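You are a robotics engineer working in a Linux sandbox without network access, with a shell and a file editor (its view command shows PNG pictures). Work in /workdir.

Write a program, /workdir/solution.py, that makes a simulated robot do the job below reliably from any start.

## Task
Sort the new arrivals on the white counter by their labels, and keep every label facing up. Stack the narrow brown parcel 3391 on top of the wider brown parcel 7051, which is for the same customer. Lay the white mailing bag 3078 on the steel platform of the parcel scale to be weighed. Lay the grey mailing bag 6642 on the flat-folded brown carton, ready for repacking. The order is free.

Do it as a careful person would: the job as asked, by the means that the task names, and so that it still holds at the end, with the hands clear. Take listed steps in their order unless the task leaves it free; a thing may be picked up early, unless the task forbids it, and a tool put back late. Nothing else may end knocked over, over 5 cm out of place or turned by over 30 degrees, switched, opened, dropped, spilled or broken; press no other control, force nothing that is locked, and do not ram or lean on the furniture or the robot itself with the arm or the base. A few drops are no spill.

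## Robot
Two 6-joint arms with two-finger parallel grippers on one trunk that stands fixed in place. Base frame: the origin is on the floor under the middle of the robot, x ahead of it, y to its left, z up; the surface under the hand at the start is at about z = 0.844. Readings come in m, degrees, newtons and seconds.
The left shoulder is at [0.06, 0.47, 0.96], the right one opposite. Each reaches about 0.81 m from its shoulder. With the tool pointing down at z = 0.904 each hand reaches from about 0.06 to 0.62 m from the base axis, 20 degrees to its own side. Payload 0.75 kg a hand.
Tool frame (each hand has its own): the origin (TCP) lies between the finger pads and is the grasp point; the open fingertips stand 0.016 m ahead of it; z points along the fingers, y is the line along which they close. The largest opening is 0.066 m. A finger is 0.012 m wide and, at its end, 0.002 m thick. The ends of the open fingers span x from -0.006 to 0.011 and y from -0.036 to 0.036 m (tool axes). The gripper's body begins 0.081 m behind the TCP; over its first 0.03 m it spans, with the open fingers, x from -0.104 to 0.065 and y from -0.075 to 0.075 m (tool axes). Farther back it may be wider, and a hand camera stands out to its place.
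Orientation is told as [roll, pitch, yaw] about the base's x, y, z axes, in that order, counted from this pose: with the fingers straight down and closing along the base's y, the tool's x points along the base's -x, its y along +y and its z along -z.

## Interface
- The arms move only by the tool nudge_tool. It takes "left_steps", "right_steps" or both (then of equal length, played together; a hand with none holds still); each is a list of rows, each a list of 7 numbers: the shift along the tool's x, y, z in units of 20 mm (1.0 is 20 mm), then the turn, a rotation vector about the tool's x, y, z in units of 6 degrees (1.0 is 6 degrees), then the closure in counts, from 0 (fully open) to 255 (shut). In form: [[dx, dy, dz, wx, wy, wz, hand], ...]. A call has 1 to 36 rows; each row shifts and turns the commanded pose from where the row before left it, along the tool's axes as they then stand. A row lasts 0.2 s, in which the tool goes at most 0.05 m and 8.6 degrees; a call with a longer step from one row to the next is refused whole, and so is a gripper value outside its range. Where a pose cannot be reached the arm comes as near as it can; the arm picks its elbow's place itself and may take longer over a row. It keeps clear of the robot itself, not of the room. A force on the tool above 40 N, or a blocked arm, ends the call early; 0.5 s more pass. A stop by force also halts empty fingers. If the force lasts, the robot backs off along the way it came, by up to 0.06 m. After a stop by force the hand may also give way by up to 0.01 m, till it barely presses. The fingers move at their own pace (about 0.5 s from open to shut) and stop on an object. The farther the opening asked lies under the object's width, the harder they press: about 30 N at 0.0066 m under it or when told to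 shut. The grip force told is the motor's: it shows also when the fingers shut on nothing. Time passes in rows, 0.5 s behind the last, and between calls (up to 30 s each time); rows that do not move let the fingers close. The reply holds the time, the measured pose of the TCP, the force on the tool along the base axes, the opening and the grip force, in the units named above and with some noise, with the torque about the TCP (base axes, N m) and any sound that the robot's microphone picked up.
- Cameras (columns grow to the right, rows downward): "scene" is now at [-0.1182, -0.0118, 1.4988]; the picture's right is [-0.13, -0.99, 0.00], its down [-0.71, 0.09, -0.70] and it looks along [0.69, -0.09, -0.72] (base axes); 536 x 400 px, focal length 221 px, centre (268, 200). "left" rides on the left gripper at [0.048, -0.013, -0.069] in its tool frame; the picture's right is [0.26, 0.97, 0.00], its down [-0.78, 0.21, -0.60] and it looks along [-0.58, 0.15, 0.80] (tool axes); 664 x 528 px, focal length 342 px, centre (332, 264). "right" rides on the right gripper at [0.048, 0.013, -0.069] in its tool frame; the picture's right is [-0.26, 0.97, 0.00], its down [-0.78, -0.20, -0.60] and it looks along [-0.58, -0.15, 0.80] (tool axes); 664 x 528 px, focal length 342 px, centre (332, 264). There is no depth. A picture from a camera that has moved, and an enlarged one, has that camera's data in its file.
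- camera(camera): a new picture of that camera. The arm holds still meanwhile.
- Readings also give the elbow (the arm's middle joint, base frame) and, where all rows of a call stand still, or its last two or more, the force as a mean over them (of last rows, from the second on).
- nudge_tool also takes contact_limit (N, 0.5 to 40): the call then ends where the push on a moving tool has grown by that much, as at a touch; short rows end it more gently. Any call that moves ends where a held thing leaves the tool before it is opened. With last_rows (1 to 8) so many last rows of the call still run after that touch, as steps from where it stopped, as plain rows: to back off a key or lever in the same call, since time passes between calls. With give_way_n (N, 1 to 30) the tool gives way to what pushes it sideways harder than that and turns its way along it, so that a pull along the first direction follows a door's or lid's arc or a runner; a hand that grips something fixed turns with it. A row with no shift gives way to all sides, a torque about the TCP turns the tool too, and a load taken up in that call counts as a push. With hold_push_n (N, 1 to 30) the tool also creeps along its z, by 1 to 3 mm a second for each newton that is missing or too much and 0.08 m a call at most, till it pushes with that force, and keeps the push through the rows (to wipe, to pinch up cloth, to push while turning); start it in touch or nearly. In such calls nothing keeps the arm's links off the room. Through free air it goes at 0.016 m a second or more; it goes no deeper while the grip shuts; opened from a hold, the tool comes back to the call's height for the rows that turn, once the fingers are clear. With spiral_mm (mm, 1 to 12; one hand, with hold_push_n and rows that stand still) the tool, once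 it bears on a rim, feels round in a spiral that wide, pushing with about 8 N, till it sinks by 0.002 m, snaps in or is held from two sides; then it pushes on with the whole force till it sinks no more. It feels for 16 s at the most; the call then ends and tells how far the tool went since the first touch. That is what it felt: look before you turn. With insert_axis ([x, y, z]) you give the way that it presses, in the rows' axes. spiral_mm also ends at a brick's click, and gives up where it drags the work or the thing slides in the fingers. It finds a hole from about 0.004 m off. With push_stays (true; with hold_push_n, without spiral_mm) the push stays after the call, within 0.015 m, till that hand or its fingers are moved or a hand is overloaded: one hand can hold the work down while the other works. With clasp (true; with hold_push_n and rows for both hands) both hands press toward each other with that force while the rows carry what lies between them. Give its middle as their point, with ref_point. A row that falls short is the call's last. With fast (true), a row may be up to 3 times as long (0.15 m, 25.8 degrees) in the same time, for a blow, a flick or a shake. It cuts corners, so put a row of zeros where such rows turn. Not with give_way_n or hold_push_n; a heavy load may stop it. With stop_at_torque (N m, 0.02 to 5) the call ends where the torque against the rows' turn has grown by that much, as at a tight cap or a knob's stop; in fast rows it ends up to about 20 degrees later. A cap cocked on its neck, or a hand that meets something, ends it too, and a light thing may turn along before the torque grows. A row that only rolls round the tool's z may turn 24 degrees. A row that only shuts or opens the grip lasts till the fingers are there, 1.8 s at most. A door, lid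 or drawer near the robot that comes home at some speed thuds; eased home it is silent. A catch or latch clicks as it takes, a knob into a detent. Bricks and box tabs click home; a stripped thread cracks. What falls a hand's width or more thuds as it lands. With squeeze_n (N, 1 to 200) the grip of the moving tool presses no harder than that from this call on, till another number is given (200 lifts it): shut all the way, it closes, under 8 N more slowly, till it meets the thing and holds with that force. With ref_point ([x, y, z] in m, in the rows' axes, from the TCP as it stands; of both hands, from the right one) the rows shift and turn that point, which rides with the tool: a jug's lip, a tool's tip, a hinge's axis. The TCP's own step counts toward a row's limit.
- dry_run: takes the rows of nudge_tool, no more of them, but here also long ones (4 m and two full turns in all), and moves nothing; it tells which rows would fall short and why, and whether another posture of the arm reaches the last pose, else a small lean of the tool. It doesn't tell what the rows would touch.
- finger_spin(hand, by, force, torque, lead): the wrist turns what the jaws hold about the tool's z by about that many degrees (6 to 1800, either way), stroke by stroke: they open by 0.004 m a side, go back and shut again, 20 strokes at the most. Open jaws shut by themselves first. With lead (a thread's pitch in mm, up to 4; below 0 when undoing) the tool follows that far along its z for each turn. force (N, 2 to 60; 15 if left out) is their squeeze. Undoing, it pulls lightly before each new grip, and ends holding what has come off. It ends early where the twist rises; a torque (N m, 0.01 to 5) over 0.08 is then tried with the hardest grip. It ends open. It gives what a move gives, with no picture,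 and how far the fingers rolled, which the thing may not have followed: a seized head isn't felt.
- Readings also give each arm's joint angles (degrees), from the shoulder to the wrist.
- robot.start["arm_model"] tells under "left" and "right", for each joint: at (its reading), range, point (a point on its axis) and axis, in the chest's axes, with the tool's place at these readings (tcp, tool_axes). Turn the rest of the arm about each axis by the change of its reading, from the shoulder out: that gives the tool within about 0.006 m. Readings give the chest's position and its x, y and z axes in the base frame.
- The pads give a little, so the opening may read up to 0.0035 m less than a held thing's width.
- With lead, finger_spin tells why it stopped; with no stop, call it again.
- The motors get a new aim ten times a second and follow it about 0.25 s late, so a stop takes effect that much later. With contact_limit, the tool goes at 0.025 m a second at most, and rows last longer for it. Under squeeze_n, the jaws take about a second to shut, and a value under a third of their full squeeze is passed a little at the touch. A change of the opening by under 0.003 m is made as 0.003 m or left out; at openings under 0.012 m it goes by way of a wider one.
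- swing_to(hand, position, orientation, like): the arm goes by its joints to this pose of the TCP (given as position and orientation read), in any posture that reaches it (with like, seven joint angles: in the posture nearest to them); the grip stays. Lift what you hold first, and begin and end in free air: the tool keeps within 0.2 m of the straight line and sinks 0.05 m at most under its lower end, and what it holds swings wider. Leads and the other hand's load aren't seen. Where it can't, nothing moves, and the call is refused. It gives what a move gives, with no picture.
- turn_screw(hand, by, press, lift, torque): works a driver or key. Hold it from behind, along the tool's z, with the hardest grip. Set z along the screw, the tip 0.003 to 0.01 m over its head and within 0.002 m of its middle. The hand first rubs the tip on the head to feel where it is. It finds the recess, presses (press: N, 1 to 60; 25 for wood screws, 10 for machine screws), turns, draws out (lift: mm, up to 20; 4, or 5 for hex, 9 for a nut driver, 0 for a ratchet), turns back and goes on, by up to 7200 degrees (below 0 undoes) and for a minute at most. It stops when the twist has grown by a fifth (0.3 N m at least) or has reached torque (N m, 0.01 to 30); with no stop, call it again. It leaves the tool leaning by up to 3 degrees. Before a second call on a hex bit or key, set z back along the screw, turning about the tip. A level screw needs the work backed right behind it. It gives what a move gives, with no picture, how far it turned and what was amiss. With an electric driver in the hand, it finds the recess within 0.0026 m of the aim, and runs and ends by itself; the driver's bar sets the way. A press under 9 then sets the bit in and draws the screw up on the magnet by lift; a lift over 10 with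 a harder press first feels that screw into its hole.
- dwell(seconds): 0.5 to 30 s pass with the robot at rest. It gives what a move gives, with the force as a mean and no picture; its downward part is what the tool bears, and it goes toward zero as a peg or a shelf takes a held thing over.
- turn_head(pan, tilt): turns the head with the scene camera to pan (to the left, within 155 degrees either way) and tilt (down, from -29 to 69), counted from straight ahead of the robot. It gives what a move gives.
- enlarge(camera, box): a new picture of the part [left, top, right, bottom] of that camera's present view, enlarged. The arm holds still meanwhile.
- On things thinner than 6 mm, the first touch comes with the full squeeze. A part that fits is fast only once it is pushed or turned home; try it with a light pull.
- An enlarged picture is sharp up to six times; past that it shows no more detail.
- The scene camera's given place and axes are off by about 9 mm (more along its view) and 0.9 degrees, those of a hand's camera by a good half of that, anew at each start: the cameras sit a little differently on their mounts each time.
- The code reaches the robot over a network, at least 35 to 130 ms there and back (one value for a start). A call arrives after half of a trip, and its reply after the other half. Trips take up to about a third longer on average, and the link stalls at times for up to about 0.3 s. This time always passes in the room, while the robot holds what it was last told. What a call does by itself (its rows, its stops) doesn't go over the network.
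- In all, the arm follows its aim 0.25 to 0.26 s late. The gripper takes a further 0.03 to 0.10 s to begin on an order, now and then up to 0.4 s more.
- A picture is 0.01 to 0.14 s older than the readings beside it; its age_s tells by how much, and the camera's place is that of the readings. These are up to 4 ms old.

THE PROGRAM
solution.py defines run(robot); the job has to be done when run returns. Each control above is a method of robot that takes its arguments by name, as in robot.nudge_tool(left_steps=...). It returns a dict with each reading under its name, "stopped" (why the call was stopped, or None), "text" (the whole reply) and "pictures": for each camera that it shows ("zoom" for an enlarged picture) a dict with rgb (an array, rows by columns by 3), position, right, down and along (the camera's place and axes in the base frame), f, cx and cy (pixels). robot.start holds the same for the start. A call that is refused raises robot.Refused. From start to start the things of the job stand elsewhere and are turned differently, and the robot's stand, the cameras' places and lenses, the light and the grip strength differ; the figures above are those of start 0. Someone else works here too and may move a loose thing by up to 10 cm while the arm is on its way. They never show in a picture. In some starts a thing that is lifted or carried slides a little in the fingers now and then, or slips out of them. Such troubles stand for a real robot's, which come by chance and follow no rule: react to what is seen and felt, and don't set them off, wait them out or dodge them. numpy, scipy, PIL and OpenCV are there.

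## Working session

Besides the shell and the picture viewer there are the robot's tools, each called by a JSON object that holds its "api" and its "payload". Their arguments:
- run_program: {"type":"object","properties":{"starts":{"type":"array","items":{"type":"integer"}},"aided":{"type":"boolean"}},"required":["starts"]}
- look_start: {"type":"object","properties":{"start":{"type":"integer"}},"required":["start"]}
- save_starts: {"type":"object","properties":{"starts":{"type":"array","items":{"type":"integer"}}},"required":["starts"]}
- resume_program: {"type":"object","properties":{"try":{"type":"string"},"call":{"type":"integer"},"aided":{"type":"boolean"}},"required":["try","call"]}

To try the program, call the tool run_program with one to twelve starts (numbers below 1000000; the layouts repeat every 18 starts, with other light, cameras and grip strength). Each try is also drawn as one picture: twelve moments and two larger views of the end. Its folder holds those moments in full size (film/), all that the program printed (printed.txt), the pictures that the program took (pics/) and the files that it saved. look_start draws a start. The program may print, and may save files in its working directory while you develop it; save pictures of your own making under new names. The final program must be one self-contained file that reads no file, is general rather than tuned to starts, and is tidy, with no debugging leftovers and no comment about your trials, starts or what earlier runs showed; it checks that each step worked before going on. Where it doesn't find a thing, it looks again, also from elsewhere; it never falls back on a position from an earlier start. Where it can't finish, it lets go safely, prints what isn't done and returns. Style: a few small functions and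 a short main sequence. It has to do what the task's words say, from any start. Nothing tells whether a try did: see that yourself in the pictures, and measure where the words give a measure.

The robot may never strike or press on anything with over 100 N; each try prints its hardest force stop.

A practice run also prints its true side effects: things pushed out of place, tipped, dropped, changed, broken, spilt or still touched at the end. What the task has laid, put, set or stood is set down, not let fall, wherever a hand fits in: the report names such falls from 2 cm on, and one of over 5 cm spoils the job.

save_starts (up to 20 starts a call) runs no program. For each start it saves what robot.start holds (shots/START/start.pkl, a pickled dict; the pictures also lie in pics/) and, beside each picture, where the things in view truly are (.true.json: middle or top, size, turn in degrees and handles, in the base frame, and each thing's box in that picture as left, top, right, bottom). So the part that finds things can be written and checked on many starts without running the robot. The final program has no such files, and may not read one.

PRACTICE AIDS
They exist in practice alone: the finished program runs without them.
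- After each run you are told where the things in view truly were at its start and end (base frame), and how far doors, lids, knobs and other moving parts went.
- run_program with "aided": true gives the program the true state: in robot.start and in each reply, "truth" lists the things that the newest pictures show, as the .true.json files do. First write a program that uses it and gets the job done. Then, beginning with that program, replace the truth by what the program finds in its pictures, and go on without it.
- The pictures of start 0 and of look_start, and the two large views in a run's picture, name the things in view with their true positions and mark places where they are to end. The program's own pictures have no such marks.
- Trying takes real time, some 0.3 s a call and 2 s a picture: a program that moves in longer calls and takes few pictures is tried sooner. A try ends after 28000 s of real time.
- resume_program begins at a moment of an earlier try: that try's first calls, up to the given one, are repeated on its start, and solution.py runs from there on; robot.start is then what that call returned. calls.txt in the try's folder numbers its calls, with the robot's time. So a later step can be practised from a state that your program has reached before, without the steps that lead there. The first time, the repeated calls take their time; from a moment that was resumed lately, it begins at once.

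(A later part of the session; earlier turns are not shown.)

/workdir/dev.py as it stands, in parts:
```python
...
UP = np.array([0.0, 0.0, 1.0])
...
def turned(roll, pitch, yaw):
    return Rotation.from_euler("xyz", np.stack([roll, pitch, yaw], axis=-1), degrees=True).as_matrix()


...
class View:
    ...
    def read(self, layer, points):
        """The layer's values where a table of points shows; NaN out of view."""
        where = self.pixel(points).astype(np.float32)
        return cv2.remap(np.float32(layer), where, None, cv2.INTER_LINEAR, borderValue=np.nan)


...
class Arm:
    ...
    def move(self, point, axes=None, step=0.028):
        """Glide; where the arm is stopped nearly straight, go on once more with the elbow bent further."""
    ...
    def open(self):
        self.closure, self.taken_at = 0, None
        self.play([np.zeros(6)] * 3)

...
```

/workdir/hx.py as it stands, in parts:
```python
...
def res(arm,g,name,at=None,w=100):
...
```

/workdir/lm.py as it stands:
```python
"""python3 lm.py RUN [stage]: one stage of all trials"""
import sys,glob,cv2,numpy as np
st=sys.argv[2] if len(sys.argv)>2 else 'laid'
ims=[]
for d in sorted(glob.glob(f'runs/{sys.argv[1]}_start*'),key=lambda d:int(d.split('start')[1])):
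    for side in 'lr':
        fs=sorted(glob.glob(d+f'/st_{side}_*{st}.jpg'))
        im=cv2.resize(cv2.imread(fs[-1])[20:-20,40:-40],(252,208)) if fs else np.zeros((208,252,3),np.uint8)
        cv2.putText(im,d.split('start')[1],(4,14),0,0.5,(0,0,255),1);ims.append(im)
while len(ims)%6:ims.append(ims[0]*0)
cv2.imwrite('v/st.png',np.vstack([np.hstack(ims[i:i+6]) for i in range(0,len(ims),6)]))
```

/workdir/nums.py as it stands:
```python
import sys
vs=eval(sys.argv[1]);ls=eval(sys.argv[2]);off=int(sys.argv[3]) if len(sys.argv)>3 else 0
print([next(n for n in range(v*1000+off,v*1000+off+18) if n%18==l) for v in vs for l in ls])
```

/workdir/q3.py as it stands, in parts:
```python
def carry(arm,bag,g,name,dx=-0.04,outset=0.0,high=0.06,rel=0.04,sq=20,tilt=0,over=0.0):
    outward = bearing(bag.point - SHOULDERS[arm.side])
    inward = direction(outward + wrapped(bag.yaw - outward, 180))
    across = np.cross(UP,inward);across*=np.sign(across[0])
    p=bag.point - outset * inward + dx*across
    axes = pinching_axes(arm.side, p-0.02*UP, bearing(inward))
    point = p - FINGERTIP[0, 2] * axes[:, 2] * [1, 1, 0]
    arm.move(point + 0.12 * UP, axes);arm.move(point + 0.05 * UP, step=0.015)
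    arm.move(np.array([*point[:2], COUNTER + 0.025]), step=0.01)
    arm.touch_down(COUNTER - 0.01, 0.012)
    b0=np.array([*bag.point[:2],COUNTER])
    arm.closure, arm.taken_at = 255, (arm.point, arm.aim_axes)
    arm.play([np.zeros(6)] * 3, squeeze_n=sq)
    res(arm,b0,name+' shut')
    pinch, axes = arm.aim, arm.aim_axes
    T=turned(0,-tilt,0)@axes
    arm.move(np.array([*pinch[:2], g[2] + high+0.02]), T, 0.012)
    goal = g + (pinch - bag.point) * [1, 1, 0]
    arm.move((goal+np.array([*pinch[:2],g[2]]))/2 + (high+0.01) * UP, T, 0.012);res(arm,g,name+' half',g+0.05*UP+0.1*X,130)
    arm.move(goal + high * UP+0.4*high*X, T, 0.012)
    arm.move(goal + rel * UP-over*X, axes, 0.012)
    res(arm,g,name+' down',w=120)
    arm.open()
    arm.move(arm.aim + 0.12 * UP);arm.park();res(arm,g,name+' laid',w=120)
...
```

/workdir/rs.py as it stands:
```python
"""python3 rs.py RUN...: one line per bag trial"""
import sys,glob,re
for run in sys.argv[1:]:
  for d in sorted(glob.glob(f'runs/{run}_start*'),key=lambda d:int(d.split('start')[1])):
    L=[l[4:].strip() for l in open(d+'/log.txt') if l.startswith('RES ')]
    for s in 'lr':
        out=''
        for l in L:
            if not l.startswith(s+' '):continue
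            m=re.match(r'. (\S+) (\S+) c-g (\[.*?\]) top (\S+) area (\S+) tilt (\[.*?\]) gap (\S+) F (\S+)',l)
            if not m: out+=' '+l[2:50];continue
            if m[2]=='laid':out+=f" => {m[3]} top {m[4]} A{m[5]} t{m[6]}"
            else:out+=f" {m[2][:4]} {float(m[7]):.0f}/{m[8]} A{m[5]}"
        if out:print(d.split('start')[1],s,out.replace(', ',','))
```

View /workdir/v/st.png

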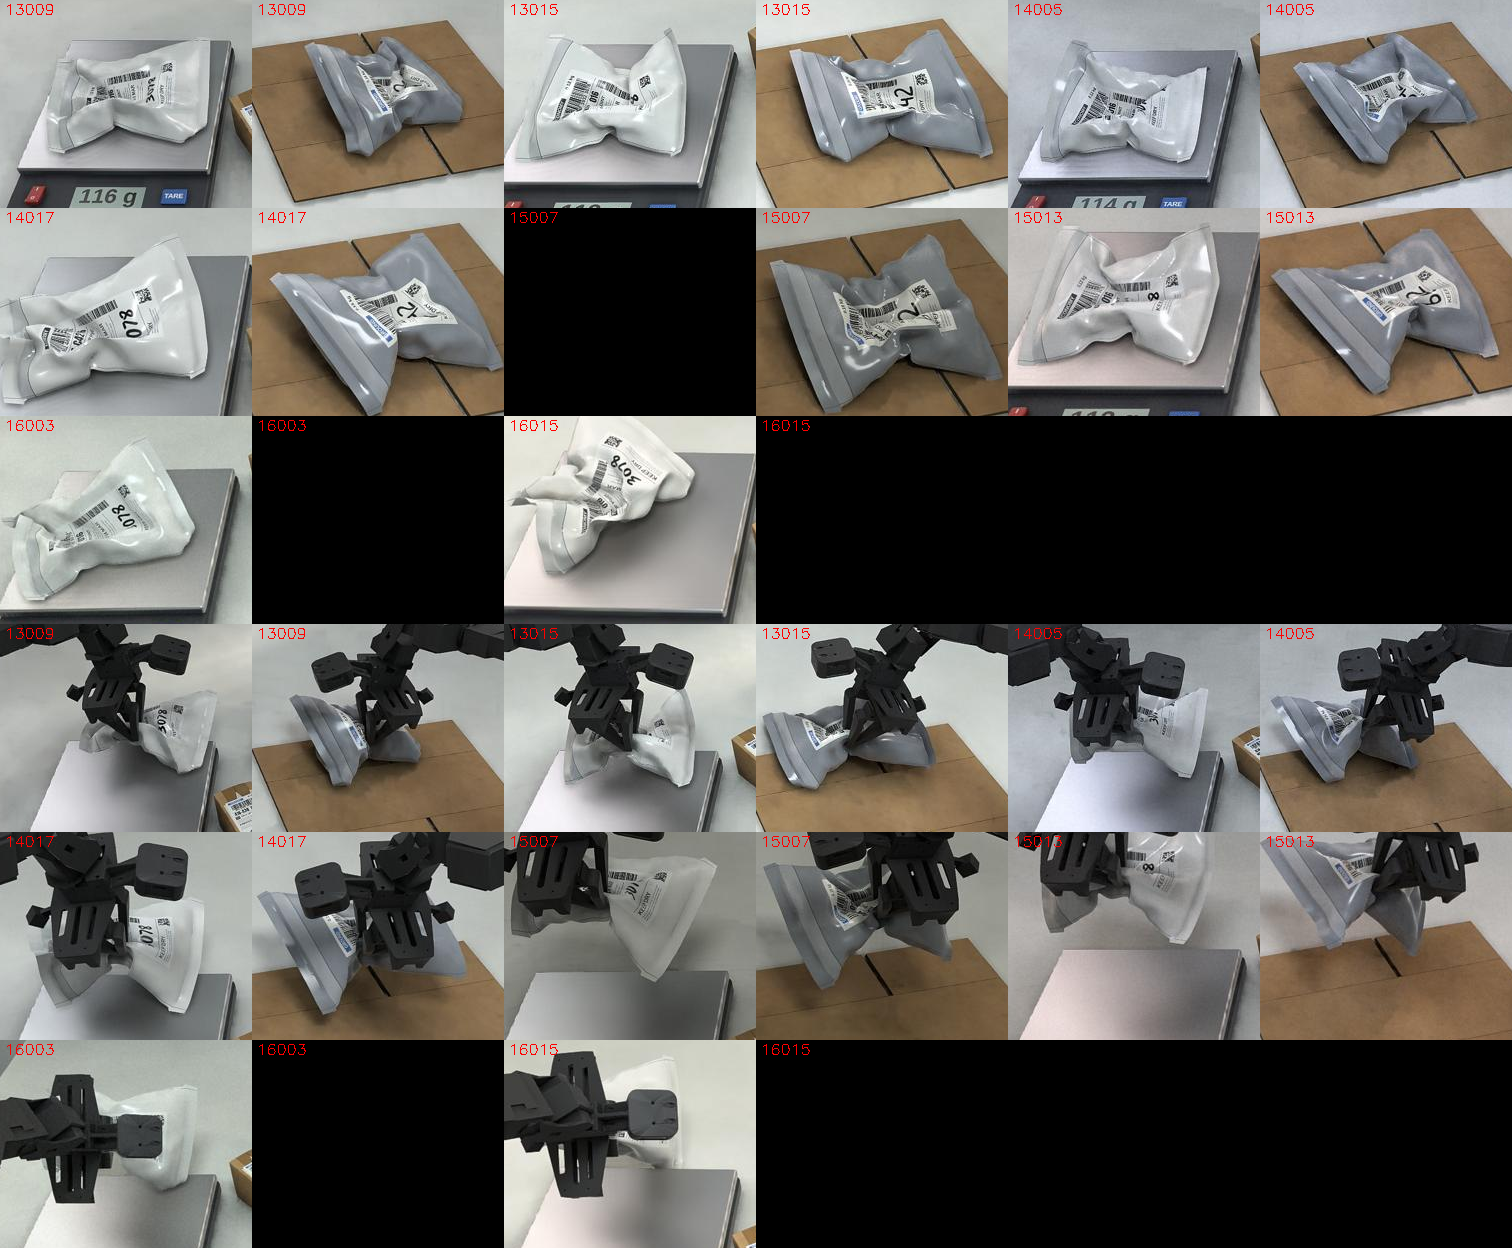

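```bash
cd /workdir && sed -i 's/^V={.*/V={17:dict(high=0.07),18:dict(high=0.07,sq=14)}/' q3.py && cat dev.py hx.py q3.py > solution.py; python3 nums.py 17,18 2,4,5,17,3,6
```

```text
[17012, 17014, 17015, 17009, 17013, 17016, 18002, 18004, 18005, 18017, 18003, 18006]
```

{"api": "run_program", "payload": {"starts": [17012,17014,17015,17009,17013,17016,18002,18004,18005,18017,18003,18006], "aided": true}}

```text
start 17012: the program ran to its end; ended at 67 s after 41 calls; force stops 0; side effects: none; picture: runs/031_start17012/film.png
truly, at the start (base frame, m): parcel middle [0.309, -0.114, 0.881], turned 157.0 degrees; parcel middle [0.531, -0.09, 0.891], turned 164.0 degrees; mailing bag middle [0.624, 0.148, 0.854]; scale platform top [0.399, 0.18, 0.888], turned -90.0 degrees; mailing bag middle [0.638, -0.382, 0.855]; flat-folded carton middle [0.413, -0.419, 0.847], turned -85.0 degrees; scale tare key middle [0.254, 0.1, 0.877], slid to -0.0 (shut 0.0, open 0.002); parcel scale middle [0.37, 0.18, 0.866], turned -90.0 degrees; scale power switch middle [0.255, 0.265, 0.879], turned to 12.0 degrees (shut -12.0, open 12.0)
truly, at the end (base frame, m): parcel middle [0.309, -0.114, 0.881], turned 157.0 degrees; parcel middle [0.531, -0.09, 0.891], turned 164.0 degrees; mailing bag middle [0.41, 0.18, 0.915]; scale platform top [0.399, 0.18, 0.888], turned -90.0 degrees; mailing bag middle [0.424, -0.42, 0.882]; flat-folded carton middle [0.413, -0.419, 0.847], turned -85.0 degrees; scale power switch middle [0.255, 0.265, 0.879], turned to 12.0 degrees (shut -12.0, open 12.0); parcel scale middle [0.37, 0.18, 0.866], turned -90.0 degrees; scale tare key middle [0.254, 0.1, 0.877], slid to -0.0 (shut 0.0, open 0.002)
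truly, parts that move: scale tare key slides from 0 (shut) to 2 (open) mm: -0 at the start, -0 to -0 on the way, -0 at the end; scale power switch turns from -12 (shut) to 12 (open) degrees: 12 at the start, 12 to 12 on the way, 12 at the end

start 17014: the program ran to its end; ended at 67 s after 41 calls; force stops 0; side effects: none; picture: runs/031_start17014/film.png
truly, at the start (base frame, m): parcel middle [0.396, -0.112, 0.881], turned 135.0 degrees; parcel middle [0.592, -0.085, 0.891], turned -172.0 degrees; mailing bag middle [0.624, 0.149, 0.854]; scale platform top [0.399, 0.18, 0.888], turned -90.0 degrees; mailing bag middle [0.641, -0.38, 0.857]; flat-folded carton middle [0.38, -0.42, 0.847], turned -90.0 degrees; scale tare key middle [0.254, 0.1, 0.877], slid to -0.0 (shut 0.0, open 0.002); parcel scale middle [0.37, 0.18, 0.866], turned -90.0 degrees; scale power switch middle [0.255, 0.265, 0.879], turned to 12.0 degrees (shut -12.0, open 12.0)
truly, at the end (base frame, m): parcel middle [0.396, -0.112, 0.881], turned 135.0 degrees; parcel middle [0.592, -0.085, 0.891], turned -172.0 degrees; mailing bag middle [0.385, 0.189, 0.909]; scale platform top [0.399, 0.18, 0.888], turned -90.0 degrees; mailing bag middle [0.385, -0.429, 0.877]; flat-folded carton middle [0.38, -0.42, 0.847], turned -90.0 degrees; scale power switch middle [0.255, 0.265, 0.879], turned to 12.0 degrees (shut -12.0, open 12.0); parcel scale middle [0.37, 0.18, 0.866], turned -90.0 degrees; scale tare key middle [0.254, 0.1, 0.877], slid to -0.0 (shut 0.0, open 0.002)
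truly, parts that move: scale tare key slides from 0 (shut) to 2 (open) mm: -0 at the start, -0 to -0 on the way, -0 at the end; scale power switch turns from -12 (shut) to 12 (open) degrees: 12 at the start, 12 to 12 on the way, 12 at the end

start 17015: the program ran to its end; ended at 66 s after 41 calls; force stops 0; side effects: none; picture: runs/031_start17015/film.png
truly, at the start (base frame, m): parcel middle [0.369, 0.084, 0.881], turned 74.0 degrees; parcel middle [0.651, 0.141, 0.891], turned 88.0 degrees; mailing bag middle [0.674, 0.349, 0.854]; scale platform top [0.449, 0.38, 0.888], turned -90.0 degrees; mailing bag middle [0.688, -0.182, 0.855]; flat-folded carton middle [0.46, -0.226, 0.847], turned -86.0 degrees; scale tare key middle [0.304, 0.3, 0.877], slid to -0.0 (shut 0.0, open 0.002); parcel scale middle [0.42, 0.38, 0.866], turned -90.0 degrees; scale power switch middle [0.305, 0.465, 0.879], turned to 12.0 degrees (shut -12.0, open 12.0)
truly, at the end (base frame, m): parcel middle [0.369, 0.084, 0.881], turned 74.0 degrees; parcel middle [0.651, 0.141, 0.891], turned 88.0 degrees; mailing bag middle [0.439, 0.383, 0.908]; scale platform top [0.449, 0.38, 0.888], turned -90.0 degrees; mailing bag middle [0.457, -0.215, 0.873]; flat-folded carton middle [0.317, -0.235, 0.847], turned -101.0 degrees; scale power switch middle [0.305, 0.465, 0.879], turned to 12.0 degrees (shut -12.0, open 12.0); scale tare key middle [0.304, 0.3, 0.877], slid to -0.0 (shut 0.0, open 0.002); parcel scale middle [0.42, 0.38, 0.866], turned -90.0 degrees
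truly, parts that move: scale tare key slides from 0 (shut) to 2 (open) mm: -0 at the start, -0 to -0 on the way, -0 at the end; scale power switch turns from -12 (shut) to 12 (open) degrees: 12 at the start, 12 to 12 on the way, 12 at the end

start 17009: the program ran to its end; ended at 66 s after 42 calls; force stops 0; side effects: none; picture: runs/031_start17009/film.png
truly, at the start (base frame, m): parcel middle [0.409, -0.015, 0.881], turned -24.0 degrees; parcel middle [0.63, 0.013, 0.891], turned 10.0 degrees; mailing bag middle [0.674, 0.248, 0.854]; scale platform top [0.449, 0.28, 0.888], turned -90.0 degrees; mailing bag middle [0.689, -0.283, 0.855]; flat-folded carton middle [0.467, -0.418, 0.847], turned -95.0 degrees; scale tare key middle [0.304, 0.2, 0.877], slid to -0.0 (shut 0.0, open 0.002); parcel scale middle [0.42, 0.28, 0.866], turned -90.0 degrees; scale power switch middle [0.305, 0.365, 0.879], turned to 12.0 degrees (shut -12.0, open 12.0)
truly, at the end (base frame, m): parcel middle [0.409, -0.015, 0.881], turned -24.0 degrees; parcel middle [0.63, 0.013, 0.891], turned 10.0 degrees; mailing bag middle [0.455, 0.293, 0.911]; mailing bag middle [0.47, -0.415, 0.871]; flat-folded carton middle [0.467, -0.418, 0.847], turned -95.0 degrees; scale power switch middle [0.305, 0.365, 0.879], turned to 12.0 degrees (shut -12.0, open 12.0); parcel scale middle [0.42, 0.28, 0.866], turned -90.0 degrees; scale tare key middle [0.304, 0.2, 0.877], slid to -0.0 (shut 0.0, open 0.002)
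truly, parts that move: scale tare key slides from 0 (shut) to 2 (open) mm: -0 at the start, -0 to -0 on the way, -0 at the end; scale power switch turns from -12 (shut) to 12 (open) degrees: 12 at the start, 12 to 12 on the way, 12 at the end

start 17013: the program ran to its end; ended at 68 s after 42 calls; force stops 0; side effects: none; picture: runs/031_start17013/film.png
truly, at the start (base frame, m): parcel middle [0.308, 0.119, 0.881], turned -46.0 degrees; parcel middle [0.656, 0.138, 0.891], turned 90.0 degrees; mailing bag middle [0.624, 0.348, 0.854]; scale platform top [0.399, 0.38, 0.888], turned -90.0 degrees; mailing bag middle [0.639, -0.184, 0.854]; flat-folded carton middle [0.421, -0.277, 0.847], turned 114.0 degrees; scale tare key middle [0.254, 0.3, 0.877], slid to -0.0 (shut 0.0, open 0.002); parcel scale middle [0.37, 0.38, 0.866], turned -90.0 degrees; scale power switch middle [0.255, 0.465, 0.879], turned to 12.0 degrees (shut -12.0, open 12.0)
truly, at the end (base frame, m): parcel middle [0.308, 0.119, 0.881], turned -46.0 degrees; parcel middle [0.656, 0.138, 0.891], turned 90.0 degrees; mailing bag middle [0.396, 0.402, 0.912]; scale platform top [0.399, 0.38, 0.888], turned -90.0 degrees; mailing bag middle [0.428, -0.252, 0.885]; flat-folded carton middle [0.413, -0.281, 0.847], turned 114.0 degrees; scale power switch middle [0.255, 0.465, 0.879], turned to 12.0 degrees (shut -12.0, open 12.0); parcel scale middle [0.37, 0.38, 0.866], turned -90.0 degrees; scale tare key middle [0.254, 0.3, 0.877], slid to -0.0 (shut 0.0, open 0.002)
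truly, parts that move: scale tare key slides from 0 (shut) to 2 (open) mm: -0 at the start, -0 to -0 on the way, -0 at the end; scale power switch turns from -12 (shut) to 12 (open) degrees: 12 at the start, 12 to 12 on the way, 12 at the end

start 17016: the program ran to its end; ended at 73 s after 44 calls; force stops 0; side effects: none; picture: runs/031_start17016/film.png
truly, at the start (base frame, m): parcel middle [0.393, 0.126, 0.881], turned 58.0 degrees; parcel middle [0.66, 0.112, 0.891], turned 47.0 degrees; mailing bag middle [0.624, 0.348, 0.854]; scale platform top [0.399, 0.38, 0.888], turned -90.0 degrees; mailing bag middle [0.638, -0.182, 0.855]; flat-folded carton middle [0.394, -0.308, 0.847], turned -90.0 degrees; scale tare key middle [0.254, 0.3, 0.877], slid to -0.0 (shut 0.0, open 0.002); parcel scale middle [0.37, 0.38, 0.866], turned -90.0 degrees; scale power switch middle [0.255, 0.465, 0.879], turned to 12.0 degrees (shut -12.0, open 12.0)
truly, at the end (base frame, m): parcel middle [0.393, 0.126, 0.881], turned 58.0 degrees; parcel middle [0.66, 0.112, 0.891], turned 47.0 degrees; mailing bag middle [0.42, 0.388, 0.918]; scale platform top [0.399, 0.38, 0.888], turned -90.0 degrees; mailing bag middle [0.425, -0.3, 0.885]; flat-folded carton middle [0.295, -0.35, 0.847], turned -88.0 degrees; scale power switch middle [0.255, 0.465, 0.879], turned to 12.0 degrees (shut -12.0, open 12.0); parcel scale middle [0.37, 0.38, 0.866], turned -90.0 degrees; scale tare key middle [0.254, 0.3, 0.877], slid to -0.0 (shut 0.0, open 0.002)
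truly, parts that move: scale tare key slides from 0 (shut) to 2 (open) mm: -0 at the start, -0 to -0 on the way, -0 at the end; scale power switch turns from -12 (shut) to 12 (open) degrees: 12 at the start, 12 to 12 on the way, 12 at the end

start 18002: the program ran to its end; ended at 68 s after 42 calls; force stops 0; side effects: none; picture: runs/031_start18002/film.png
truly, at the start (base frame, m): parcel middle [0.309, -0.114, 0.881], turned 157.0 degrees; parcel middle [0.531, -0.09, 0.891], turned 164.0 degrees; mailing bag middle [0.624, 0.148, 0.854]; scale platform top [0.399, 0.18, 0.888], turned -90.0 degrees; mailing bag middle [0.638, -0.382, 0.855]; flat-folded carton middle [0.413, -0.419, 0.847], turned -85.0 degrees; scale tare key middle [0.254, 0.1, 0.877], slid to -0.0 (shut 0.0, open 0.002); parcel scale middle [0.37, 0.18, 0.866], turned -90.0 degrees; scale power switch middle [0.255, 0.265, 0.879], turned to 12.0 degrees (shut -12.0, open 12.0)
truly, at the end (base frame, m): parcel middle [0.309, -0.114, 0.881], turned 157.0 degrees; parcel middle [0.531, -0.09, 0.891], turned 164.0 degrees; mailing bag middle [0.417, 0.191, 0.914]; mailing bag middle [0.423, -0.415, 0.874]; flat-folded carton middle [0.413, -0.419, 0.847], turned -85.0 degrees; scale power switch middle [0.255, 0.265, 0.879], turned to 12.0 degrees (shut -12.0, open 12.0); parcel scale middle [0.37, 0.18, 0.866], turned -90.0 degrees; scale tare key middle [0.254, 0.1, 0.877], slid to -0.0 (shut 0.0, open 0.002)
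truly, parts that move: scale tare key slides from 0 (shut) to 2 (open) mm: -0 at the start, -0 to -0 on the way, -0 at the end; scale power switch turns from -12 (shut) to 12 (open) degrees: 12 at the start, 12 to 12 on the way, 12 at the end

start 18004: the program ran to its end; ended at 70 s after 40 calls; force stops 0; side effects: none; picture: runs/031_start18004/film.png
truly, at the start (base frame, m): parcel middle [0.396, -0.112, 0.881], turned 135.0 degrees; parcel middle [0.592, -0.085, 0.891], turned -172.0 degrees; mailing bag middle [0.624, 0.149, 0.854]; scale platform top [0.399, 0.18, 0.888], turned -90.0 degrees; mailing bag middle [0.641, -0.38, 0.857]; flat-folded carton middle [0.38, -0.42, 0.847], turned -90.0 degrees; scale tare key middle [0.254, 0.1, 0.877], slid to -0.0 (shut 0.0, open 0.002); parcel scale middle [0.37, 0.18, 0.866], turned -90.0 degrees; scale power switch middle [0.255, 0.265, 0.879], turned to 12.0 degrees (shut -12.0, open 12.0)
truly, at the end (base frame, m): parcel middle [0.396, -0.112, 0.881], turned 135.0 degrees; parcel middle [0.592, -0.085, 0.891], turned -172.0 degrees; mailing bag middle [0.408, 0.189, 0.919]; scale platform top [0.399, 0.18, 0.888], turned -90.0 degrees; mailing bag middle [0.375, -0.414, 0.875]; flat-folded carton middle [0.38, -0.42, 0.847], turned -90.0 degrees; scale power switch middle [0.255, 0.265, 0.879], turned to 12.0 degrees (shut -12.0, open 12.0); parcel scale middle [0.37, 0.18, 0.866], turned -90.0 degrees; scale tare key middle [0.254, 0.1, 0.877], slid to -0.0 (shut 0.0, open 0.002)
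truly, parts that move: scale tare key slides from 0 (shut) to 2 (open) mm: -0 at the start, -0 to -0 on the way, -0 at the end; scale power switch turns from -12 (shut) to 12 (open) degrees: 12 at the start, 12 to 12 on the way, 12 at the end

start 18005: the program ran to its end; ended at 66 s after 41 calls; force stops 0; side effects: none; picture: runs/031_start18005/film.png
truly, at the start (base frame, m): parcel middle [0.369, 0.084, 0.881], turned 74.0 degrees; parcel middle [0.651, 0.141, 0.891], turned 88.0 degrees; mailing bag middle [0.674, 0.348, 0.854]; scale platform top [0.449, 0.38, 0.888], turned -90.0 degrees; mailing bag middle [0.688, -0.182, 0.855]; flat-folded carton middle [0.46, -0.226, 0.847], turned -86.0 degrees; scale tare key middle [0.304, 0.3, 0.877], slid to -0.0 (shut 0.0, open 0.002); parcel scale middle [0.42, 0.38, 0.866], turned -90.0 degrees; scale power switch middle [0.305, 0.465, 0.879], turned to 12.0 degrees (shut -12.0, open 12.0)
truly, at the end (base frame, m): parcel middle [0.369, 0.084, 0.881], turned 74.0 degrees; parcel middle [0.651, 0.141, 0.891], turned 88.0 degrees; mailing bag middle [0.444, 0.387, 0.904]; scale platform top [0.449, 0.38, 0.888], turned -90.0 degrees; mailing bag middle [0.473, -0.215, 0.881]; flat-folded carton middle [0.447, -0.226, 0.847], turned -87.0 degrees; scale power switch middle [0.305, 0.465, 0.879], turned to 12.0 degrees (shut -12.0, open 12.0); scale tare key middle [0.304, 0.3, 0.877], slid to -0.0 (shut 0.0, open 0.002); parcel scale middle [0.42, 0.38, 0.866], turned -90.0 degrees
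truly, parts that move: scale tare key slides from 0 (shut) to 2 (open) mm: -0 at the start, -0 to -0 on the way, -0 at the end; scale power switch turns from -12 (shut) to 12 (open) degrees: 12 at the start, 12 to 12 on the way, 12 at the end

start 18017: the program ran to its end; ended at 67 s after 43 calls; force stops 0; side effects: none; picture: runs/031_start18017/film.png
truly, at the start (base frame, m): parcel middle [0.409, -0.015, 0.881], turned -24.0 degrees; parcel middle [0.63, 0.013, 0.891], turned 10.0 degrees; mailing bag middle [0.674, 0.249, 0.854]; scale platform top [0.449, 0.28, 0.888], turned -90.0 degrees; mailing bag middle [0.689, -0.283, 0.855]; flat-folded carton middle [0.467, -0.418, 0.847], turned -95.0 degrees; scale tare key middle [0.304, 0.2, 0.877], slid to -0.0 (shut 0.0, open 0.002); parcel scale middle [0.42, 0.28, 0.866], turned -90.0 degrees; scale power switch middle [0.305, 0.365, 0.879], turned to 12.0 degrees (shut -12.0, open 12.0)
truly, at the end (base frame, m): parcel middle [0.409, -0.015, 0.881], turned -24.0 degrees; parcel middle [0.63, 0.013, 0.891], turned 10.0 degrees; mailing bag middle [0.453, 0.292, 0.916]; mailing bag middle [0.473, -0.408, 0.873]; flat-folded carton middle [0.467, -0.418, 0.847], turned -95.0 degrees; scale power switch middle [0.305, 0.365, 0.879], turned to 12.0 degrees (shut -12.0, open 12.0); parcel scale middle [0.42, 0.28, 0.866], turned -90.0 degrees; scale tare key middle [0.304, 0.2, 0.877], slid to -0.0 (shut 0.0, open 0.002)
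truly, parts that move: scale tare key slides from 0 (shut) to 2 (open) mm: -0 at the start, -0 to -0 on the way, -0 at the end; scale power switch turns from -12 (shut) to 12 (open) degrees: 12 at the start, 12 to 12 on the way, 12 at the end

start 18003: the program ran to its end; ended at 71 s after 42 calls; force stops 0; side effects: none; picture: runs/031_start18003/film.png
truly, at the start (base frame, m): parcel middle [0.308, 0.119, 0.881], turned -46.0 degrees; parcel middle [0.656, 0.138, 0.891], turned 90.0 degrees; mailing bag middle [0.624, 0.348, 0.854]; scale platform top [0.399, 0.38, 0.888], turned -90.0 degrees; mailing bag middle [0.639, -0.184, 0.854]; flat-folded carton middle [0.421, -0.277, 0.847], turned 114.0 degrees; scale tare key middle [0.254, 0.3, 0.877], slid to -0.0 (shut 0.0, open 0.002); parcel scale middle [0.37, 0.38, 0.866], turned -90.0 degrees; scale power switch middle [0.255, 0.465, 0.879], turned to 12.0 degrees (shut -12.0, open 12.0)
truly, at the end (base frame, m): parcel middle [0.308, 0.119, 0.881], turned -46.0 degrees; parcel middle [0.656, 0.138, 0.891], turned 90.0 degrees; mailing bag middle [0.391, 0.387, 0.907]; mailing bag middle [0.442, -0.248, 0.878]; flat-folded carton middle [0.342, -0.318, 0.847], turned 115.0 degrees; scale power switch middle [0.255, 0.465, 0.879], turned to 12.0 degrees (shut -12.0, open 12.0); parcel scale middle [0.37, 0.38, 0.866], turned -90.0 degrees; scale tare key middle [0.254, 0.3, 0.877], slid to -0.0 (shut 0.0, open 0.002)
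truly, parts that move: scale tare key slides from 0 (shut) to 2 (open) mm: -0 at the start, -0 to -0 on the way, -0 at the end; scale power switch turns from -12 (shut) to 12 (open) degrees: 12 at the start, 12 to 12 on the way, 12 at the end

start 18006: the program ran to its end; ended at 71 s after 43 calls; force stops 0; side effects: none; picture: runs/031_start18006/film.png
truly, at the start (base frame, m): parcel middle [0.393, 0.126, 0.881], turned 58.0 degrees; parcel middle [0.66, 0.112, 0.891], turned 47.0 degrees; mailing bag middle [0.624, 0.349, 0.854]; scale platform top [0.399, 0.38, 0.888], turned -90.0 degrees; mailing bag middle [0.638, -0.182, 0.855]; flat-folded carton middle [0.394, -0.308, 0.847], turned -90.0 degrees; scale tare key middle [0.254, 0.3, 0.877], slid to -0.0 (shut 0.0, open 0.002); parcel scale middle [0.37, 0.38, 0.866], turned -90.0 degrees; scale power switch middle [0.255, 0.465, 0.879], turned to 12.0 degrees (shut -12.0, open 12.0)
truly, at the end (base frame, m): parcel middle [0.393, 0.126, 0.881], turned 58.0 degrees; parcel middle [0.66, 0.112, 0.891], turned 47.0 degrees; mailing bag middle [0.389, 0.382, 0.914]; mailing bag middle [0.414, -0.284, 0.889]; flat-folded carton middle [0.386, -0.311, 0.847], turned -90.0 degrees; scale power switch middle [0.255, 0.465, 0.879], turned to 12.0 degrees (shut -12.0, open 12.0); parcel scale middle [0.37, 0.38, 0.866], turned -90.0 degrees; scale tare key middle [0.254, 0.3, 0.877], slid to -0.0 (shut 0.0, open 0.002)
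truly, parts that move: scale tare key slides from 0 (shut) to 2 (open) mm: -0 at the start, -0 to -0 on the way, -0 at the end; scale power switch turns from -12 (shut) to 12 (open) degrees: 12 at the start, 12 to 12 on the way, 12 at the end
```

```bash
cd /workdir && python3 rs.py 031; python3 lm.py 031; grep -h -A1 'RES r .* half' runs/031_*/log.txt runs/030_start1[45]*/log.txt | grep COR | cut -c1-130; grep -h '^pinch' runs/031_start17*/log.txt | sed 's/np.float64//g' | cut -c1-70
```

```text
17009 l  shut 13/15 A88 half 11/23 A62 down 1/23 A60 => [6,13,23] top 76 A70 t[-15,5]
17009 r  shut 15/17 A76 half 14/16 A77 down 14/15 A76 => [3,3,21] top 59 A85 t[-18,-2]
17012 l  shut 14/19 A66 half 13/18 A58 down 10/20 A43 => [11,0,27] top 99 A54 t[-28,-9]
17012 r  shut 14/18 A73 half 13/18 A56 down 12/20 A39 => [11,-1,32] top 110 A43 t[-27,-6]
17013 l  shut 14/18 A69 half 13/19 A57 down 13/19 A57 => [-3,22,24] top 73 A63 t[-21,-1]
17013 r  shut 5/13 A68 half 1/20 A53 down 1/33 A31 => [7,25,35] top 104 A41 t[-39,-27]
17014 l  shut 12/17 A79 half 10/19 A69 down 10/17 A72 => [-14,9,21] top 57 A82 t[-12,0]
17014 r  shut 9/18 A81 half 3/19 A81 down 3/20 A79 => [5,-9,27] top 61 A82 t[-8,2]
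17015 l  shut 15/16 A74 half 13/21 A63 down 13/20 A64 => [-10,3,20] top 67 A72 t[-19,-3]
17015 r  shut 15/21 A75 half 12/24 A60 down 12/24 A53 => [-3,11,23] top 61 A62 t[-12,-9]
17016 l  shut 12/19 A56 half 10/19 A54 down 10/19 A45 => [21,8,30] top 77 A56 t[-20,-3]
17016 r  shut 22/18 A65 half 2/18 A50 down 2/20 A37 => [31,8,35] top 103 A48 t[-36,-3]
18002 l  shut 20/11 A68 half 20/14 A62 down 20/13 A42 => [18,11,26] top 70 A55 t[-24,4]
18002 r  shut 17/12 A69 half 15/11 A63 down 14/12 A61 => [10,4,24] top 68 A74 t[-23,-5]
18003 l  shut 15/12 A76 half 14/12 A70 down 14/13 A76 => [-8,7,19] top 63 A82 t[-19,4]
18003 r  shut 12/12 A68 half 1/24 A62 down 1/33 A44 => [21,29,28] top 93 A52 t[-32,-16]
18004 l  shut 13/12 A79 half 11/11 A53 down 10/12 A51 => [9,9,31] top 90 A52 t[-34,2]
18004 r  shut 10/12 A80 half 3/11 A77 down 3/12 A76 => [-5,6,25] top 61 A81 t[2,8]
18005 l  shut 15/12 A81 half 13/13 A69 down 13/12 A75 => [-5,7,16] top 44 A80 t[-8,-5]
18005 r  shut 20/12 A80 half 15/13 A63 down 12/15 A40 => [13,11,31] top 71 A61 t[-19,-6]
18006 l  shut 21/11 A59 half 13/12 A48 down 11/13 A47 => [-10,2,26] top 79 A57 t[-17,-12]
18006 r  shut 23/12 A76 half 3/13 A43 down 3/13 A27 => [20,24,39] top 112 A39 t[-42,-22]
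18017 l  shut 21/13 A78 half 12/14 A50 down 12/14 A45 => [4,12,28] top 87 A55 t[-20,8]
18017 r  shut 18/12 A76 half 14/14 A73 down 14/13 A68 => [6,10,23] top 72 A82 t[-20,0]
COR [[192, -13, 93], [177, 174, 54], [17, 148, 1], [37, -50, 39]] tcp [68, 59, 62]
COR [[209, -53, 40], [200, 90, 74], [48, 91, 12], [61, -67, 5]] tcp [73, 18, 68]
COR [[208, 58, 88], [107, 188, 85], [14, 98, 10], [109, -30, 6]] tcp [70, 39, 67]
COR [[224, 111, 75], [54, 121, 66], [49, -69, 58], [217, -82, 44]] tcp [92, 19, 69]
COR [[208, 2, 48], [129, 142, 32], [1, 88, 10], [80, -72, 8]] tcp [68, 7, 64]
COR [[224, 105, 80], [79, 148, 6], [66, -24, 5], [161, -40, 48]] tcp [80, 56, 67]
COR [[210, -37, 66], [192, 95, 51], [30, 99, 13], [61, -86, 2]] tcp [73, 18, 66]
COR [[218, 48, 66], [165, 175, 66], [13, 132, 1], [91, -37, 9]] tcp [69, 39, 66]
COR [[192, -81, 41], [180, 145, 39], [22, 107, 83], [28, -49, 64]] tcp [91, 20, 68]
COR [[196, -44, 50], [152, 140, 51], [18, 94, 8], [53, -68, 9]] tcp [71, 9, 64]
COR [[201, 31, 84], [203, 135, 100], [73, 158, 1], [96, -26, 10]] tcp [81, 55, 66]
COR [[192, -3, 94], [192, 160, 14], [24, 151, 1], [40, -48, 37]] tcp [68, 58, 63]
COR [[211, 13, 17], [142, 183, 73], [26, 104, 8], [53, -44, 18]] tcp [80, 46, 86]
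COR [[191, -44, 111], [143, 150, 97], [4, 85, 31], [38, -86, 57]] tcp [71, 33, 85]
COR [[197, -40, 142], [152, 145, 127], [17, 102, 73], [50, -63, 69]] tcp [70, 34, 142]
COR [[203, -29, 110], [160, 173, 139], [13, 107, 99], [59, -24, 56]] tcp [83, 45, 147]
pinch -93.8228 ((1.032694107513369), (-83.82283699655777), 30)
pinch 92.0497 ((1.105865199038131), (82.04971094284876), 36)
pinch -93.6914 ((0.5), (-93.69138598645128), 30)
pinch 92.2954 ((0.0), (92.2954373894561), 0)
pinch -93.8228 ((0.0), (-93.82283699655777), 0)
pinch 92.4161 ((0.5), (92.41611028568134), 30)
pinch -93.6829 ((0.5), (-93.68292342399704), 30)
pinch 91.5777 ((0.0), (91.57766287549771), 0)
pinch -93.6829 ((0.6145893628931264), (-93.68292342399704), 9)
pinch 92.2906 ((1.584182488703223), (82.29061004263855), 45)
pinch -93.8228 ((0.0), (-93.82283699655777), 0)
pinch 92.2954 ((0.5), (92.2954373894561), 30)
```

View /workdir/v/st.png

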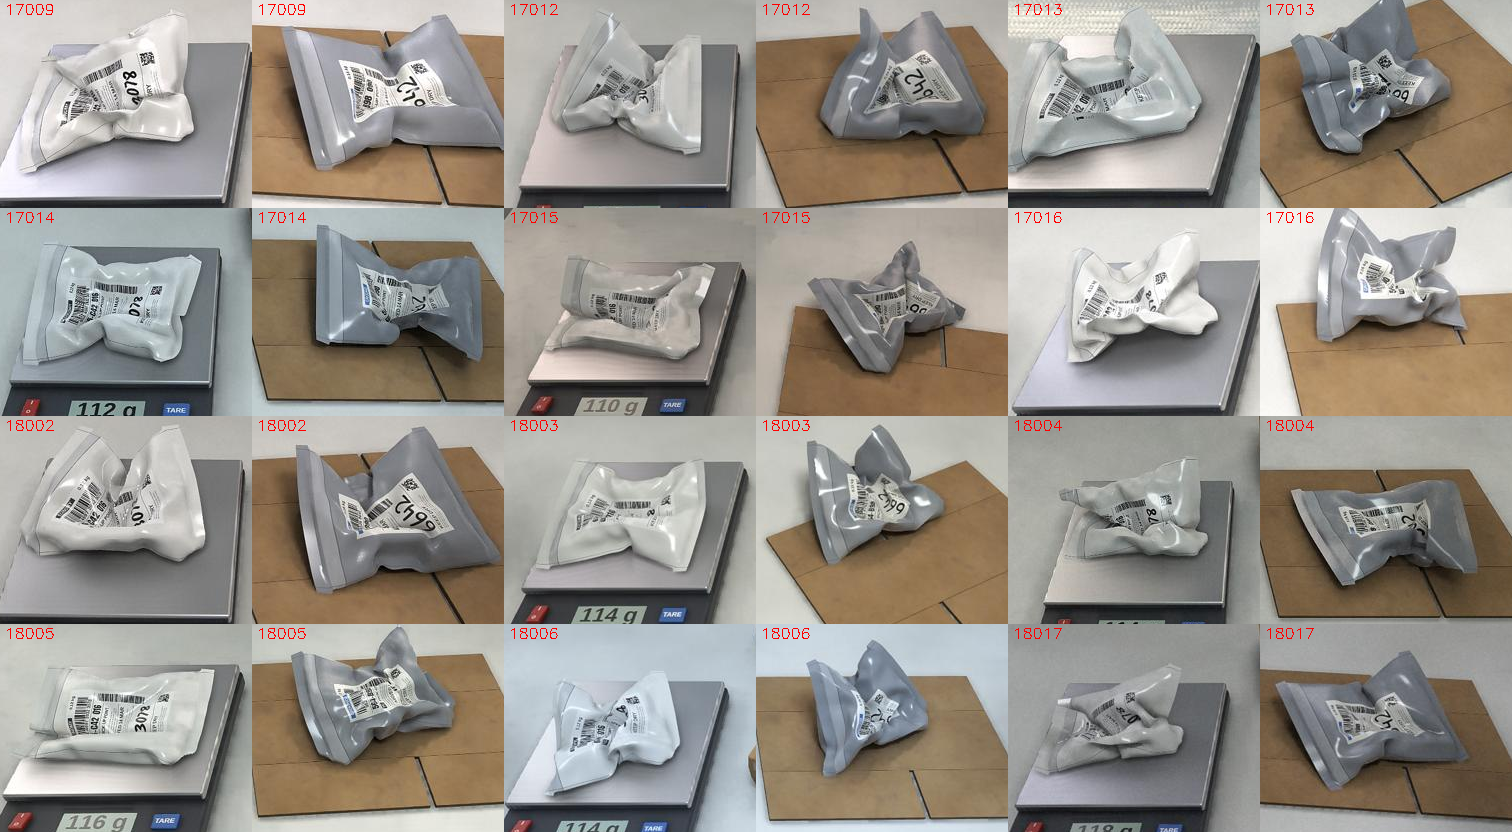

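```bash
cd /workdir && python3 - <<'EOF'
s=open('q3.py').read()
s=s.replace("tilt=0,over=0.0)","tilt=0,over=0.0,back=0.0,land=0)")
a=s.index("    arm.move((goal+np");b=s.index("    res(arm,g,name+' down'")
s=s[:a]+"""    L=turned(0,-land,0)@axes
    arm.move(goal + high * UP+back*X, L, 0.018);res(arm,g,name+' over',g+0.07*UP,130)
    arm.move(goal + 0.1 * UP+back*X, L, 0.012)
    arm.move(goal + rel * UP-over*X, L, 0.01)
"""+s[b:]
import re
s=re.sub(r"V=\{.*","V={19:dict(high=0.14),20:dict(high=0.14,back=-0.035,land=-12,over=-0.005)}",s)
open('q3.py','w').write(s)
EOF
cat dev.py hx.py q3.py > solution.py; python3 nums.py 19,20 2,3,5,17,9,6
```

```text
[19010, 19011, 19013, 19007, 19017, 19014, 20000, 20001, 20003, 20015, 20007, 20004]
```

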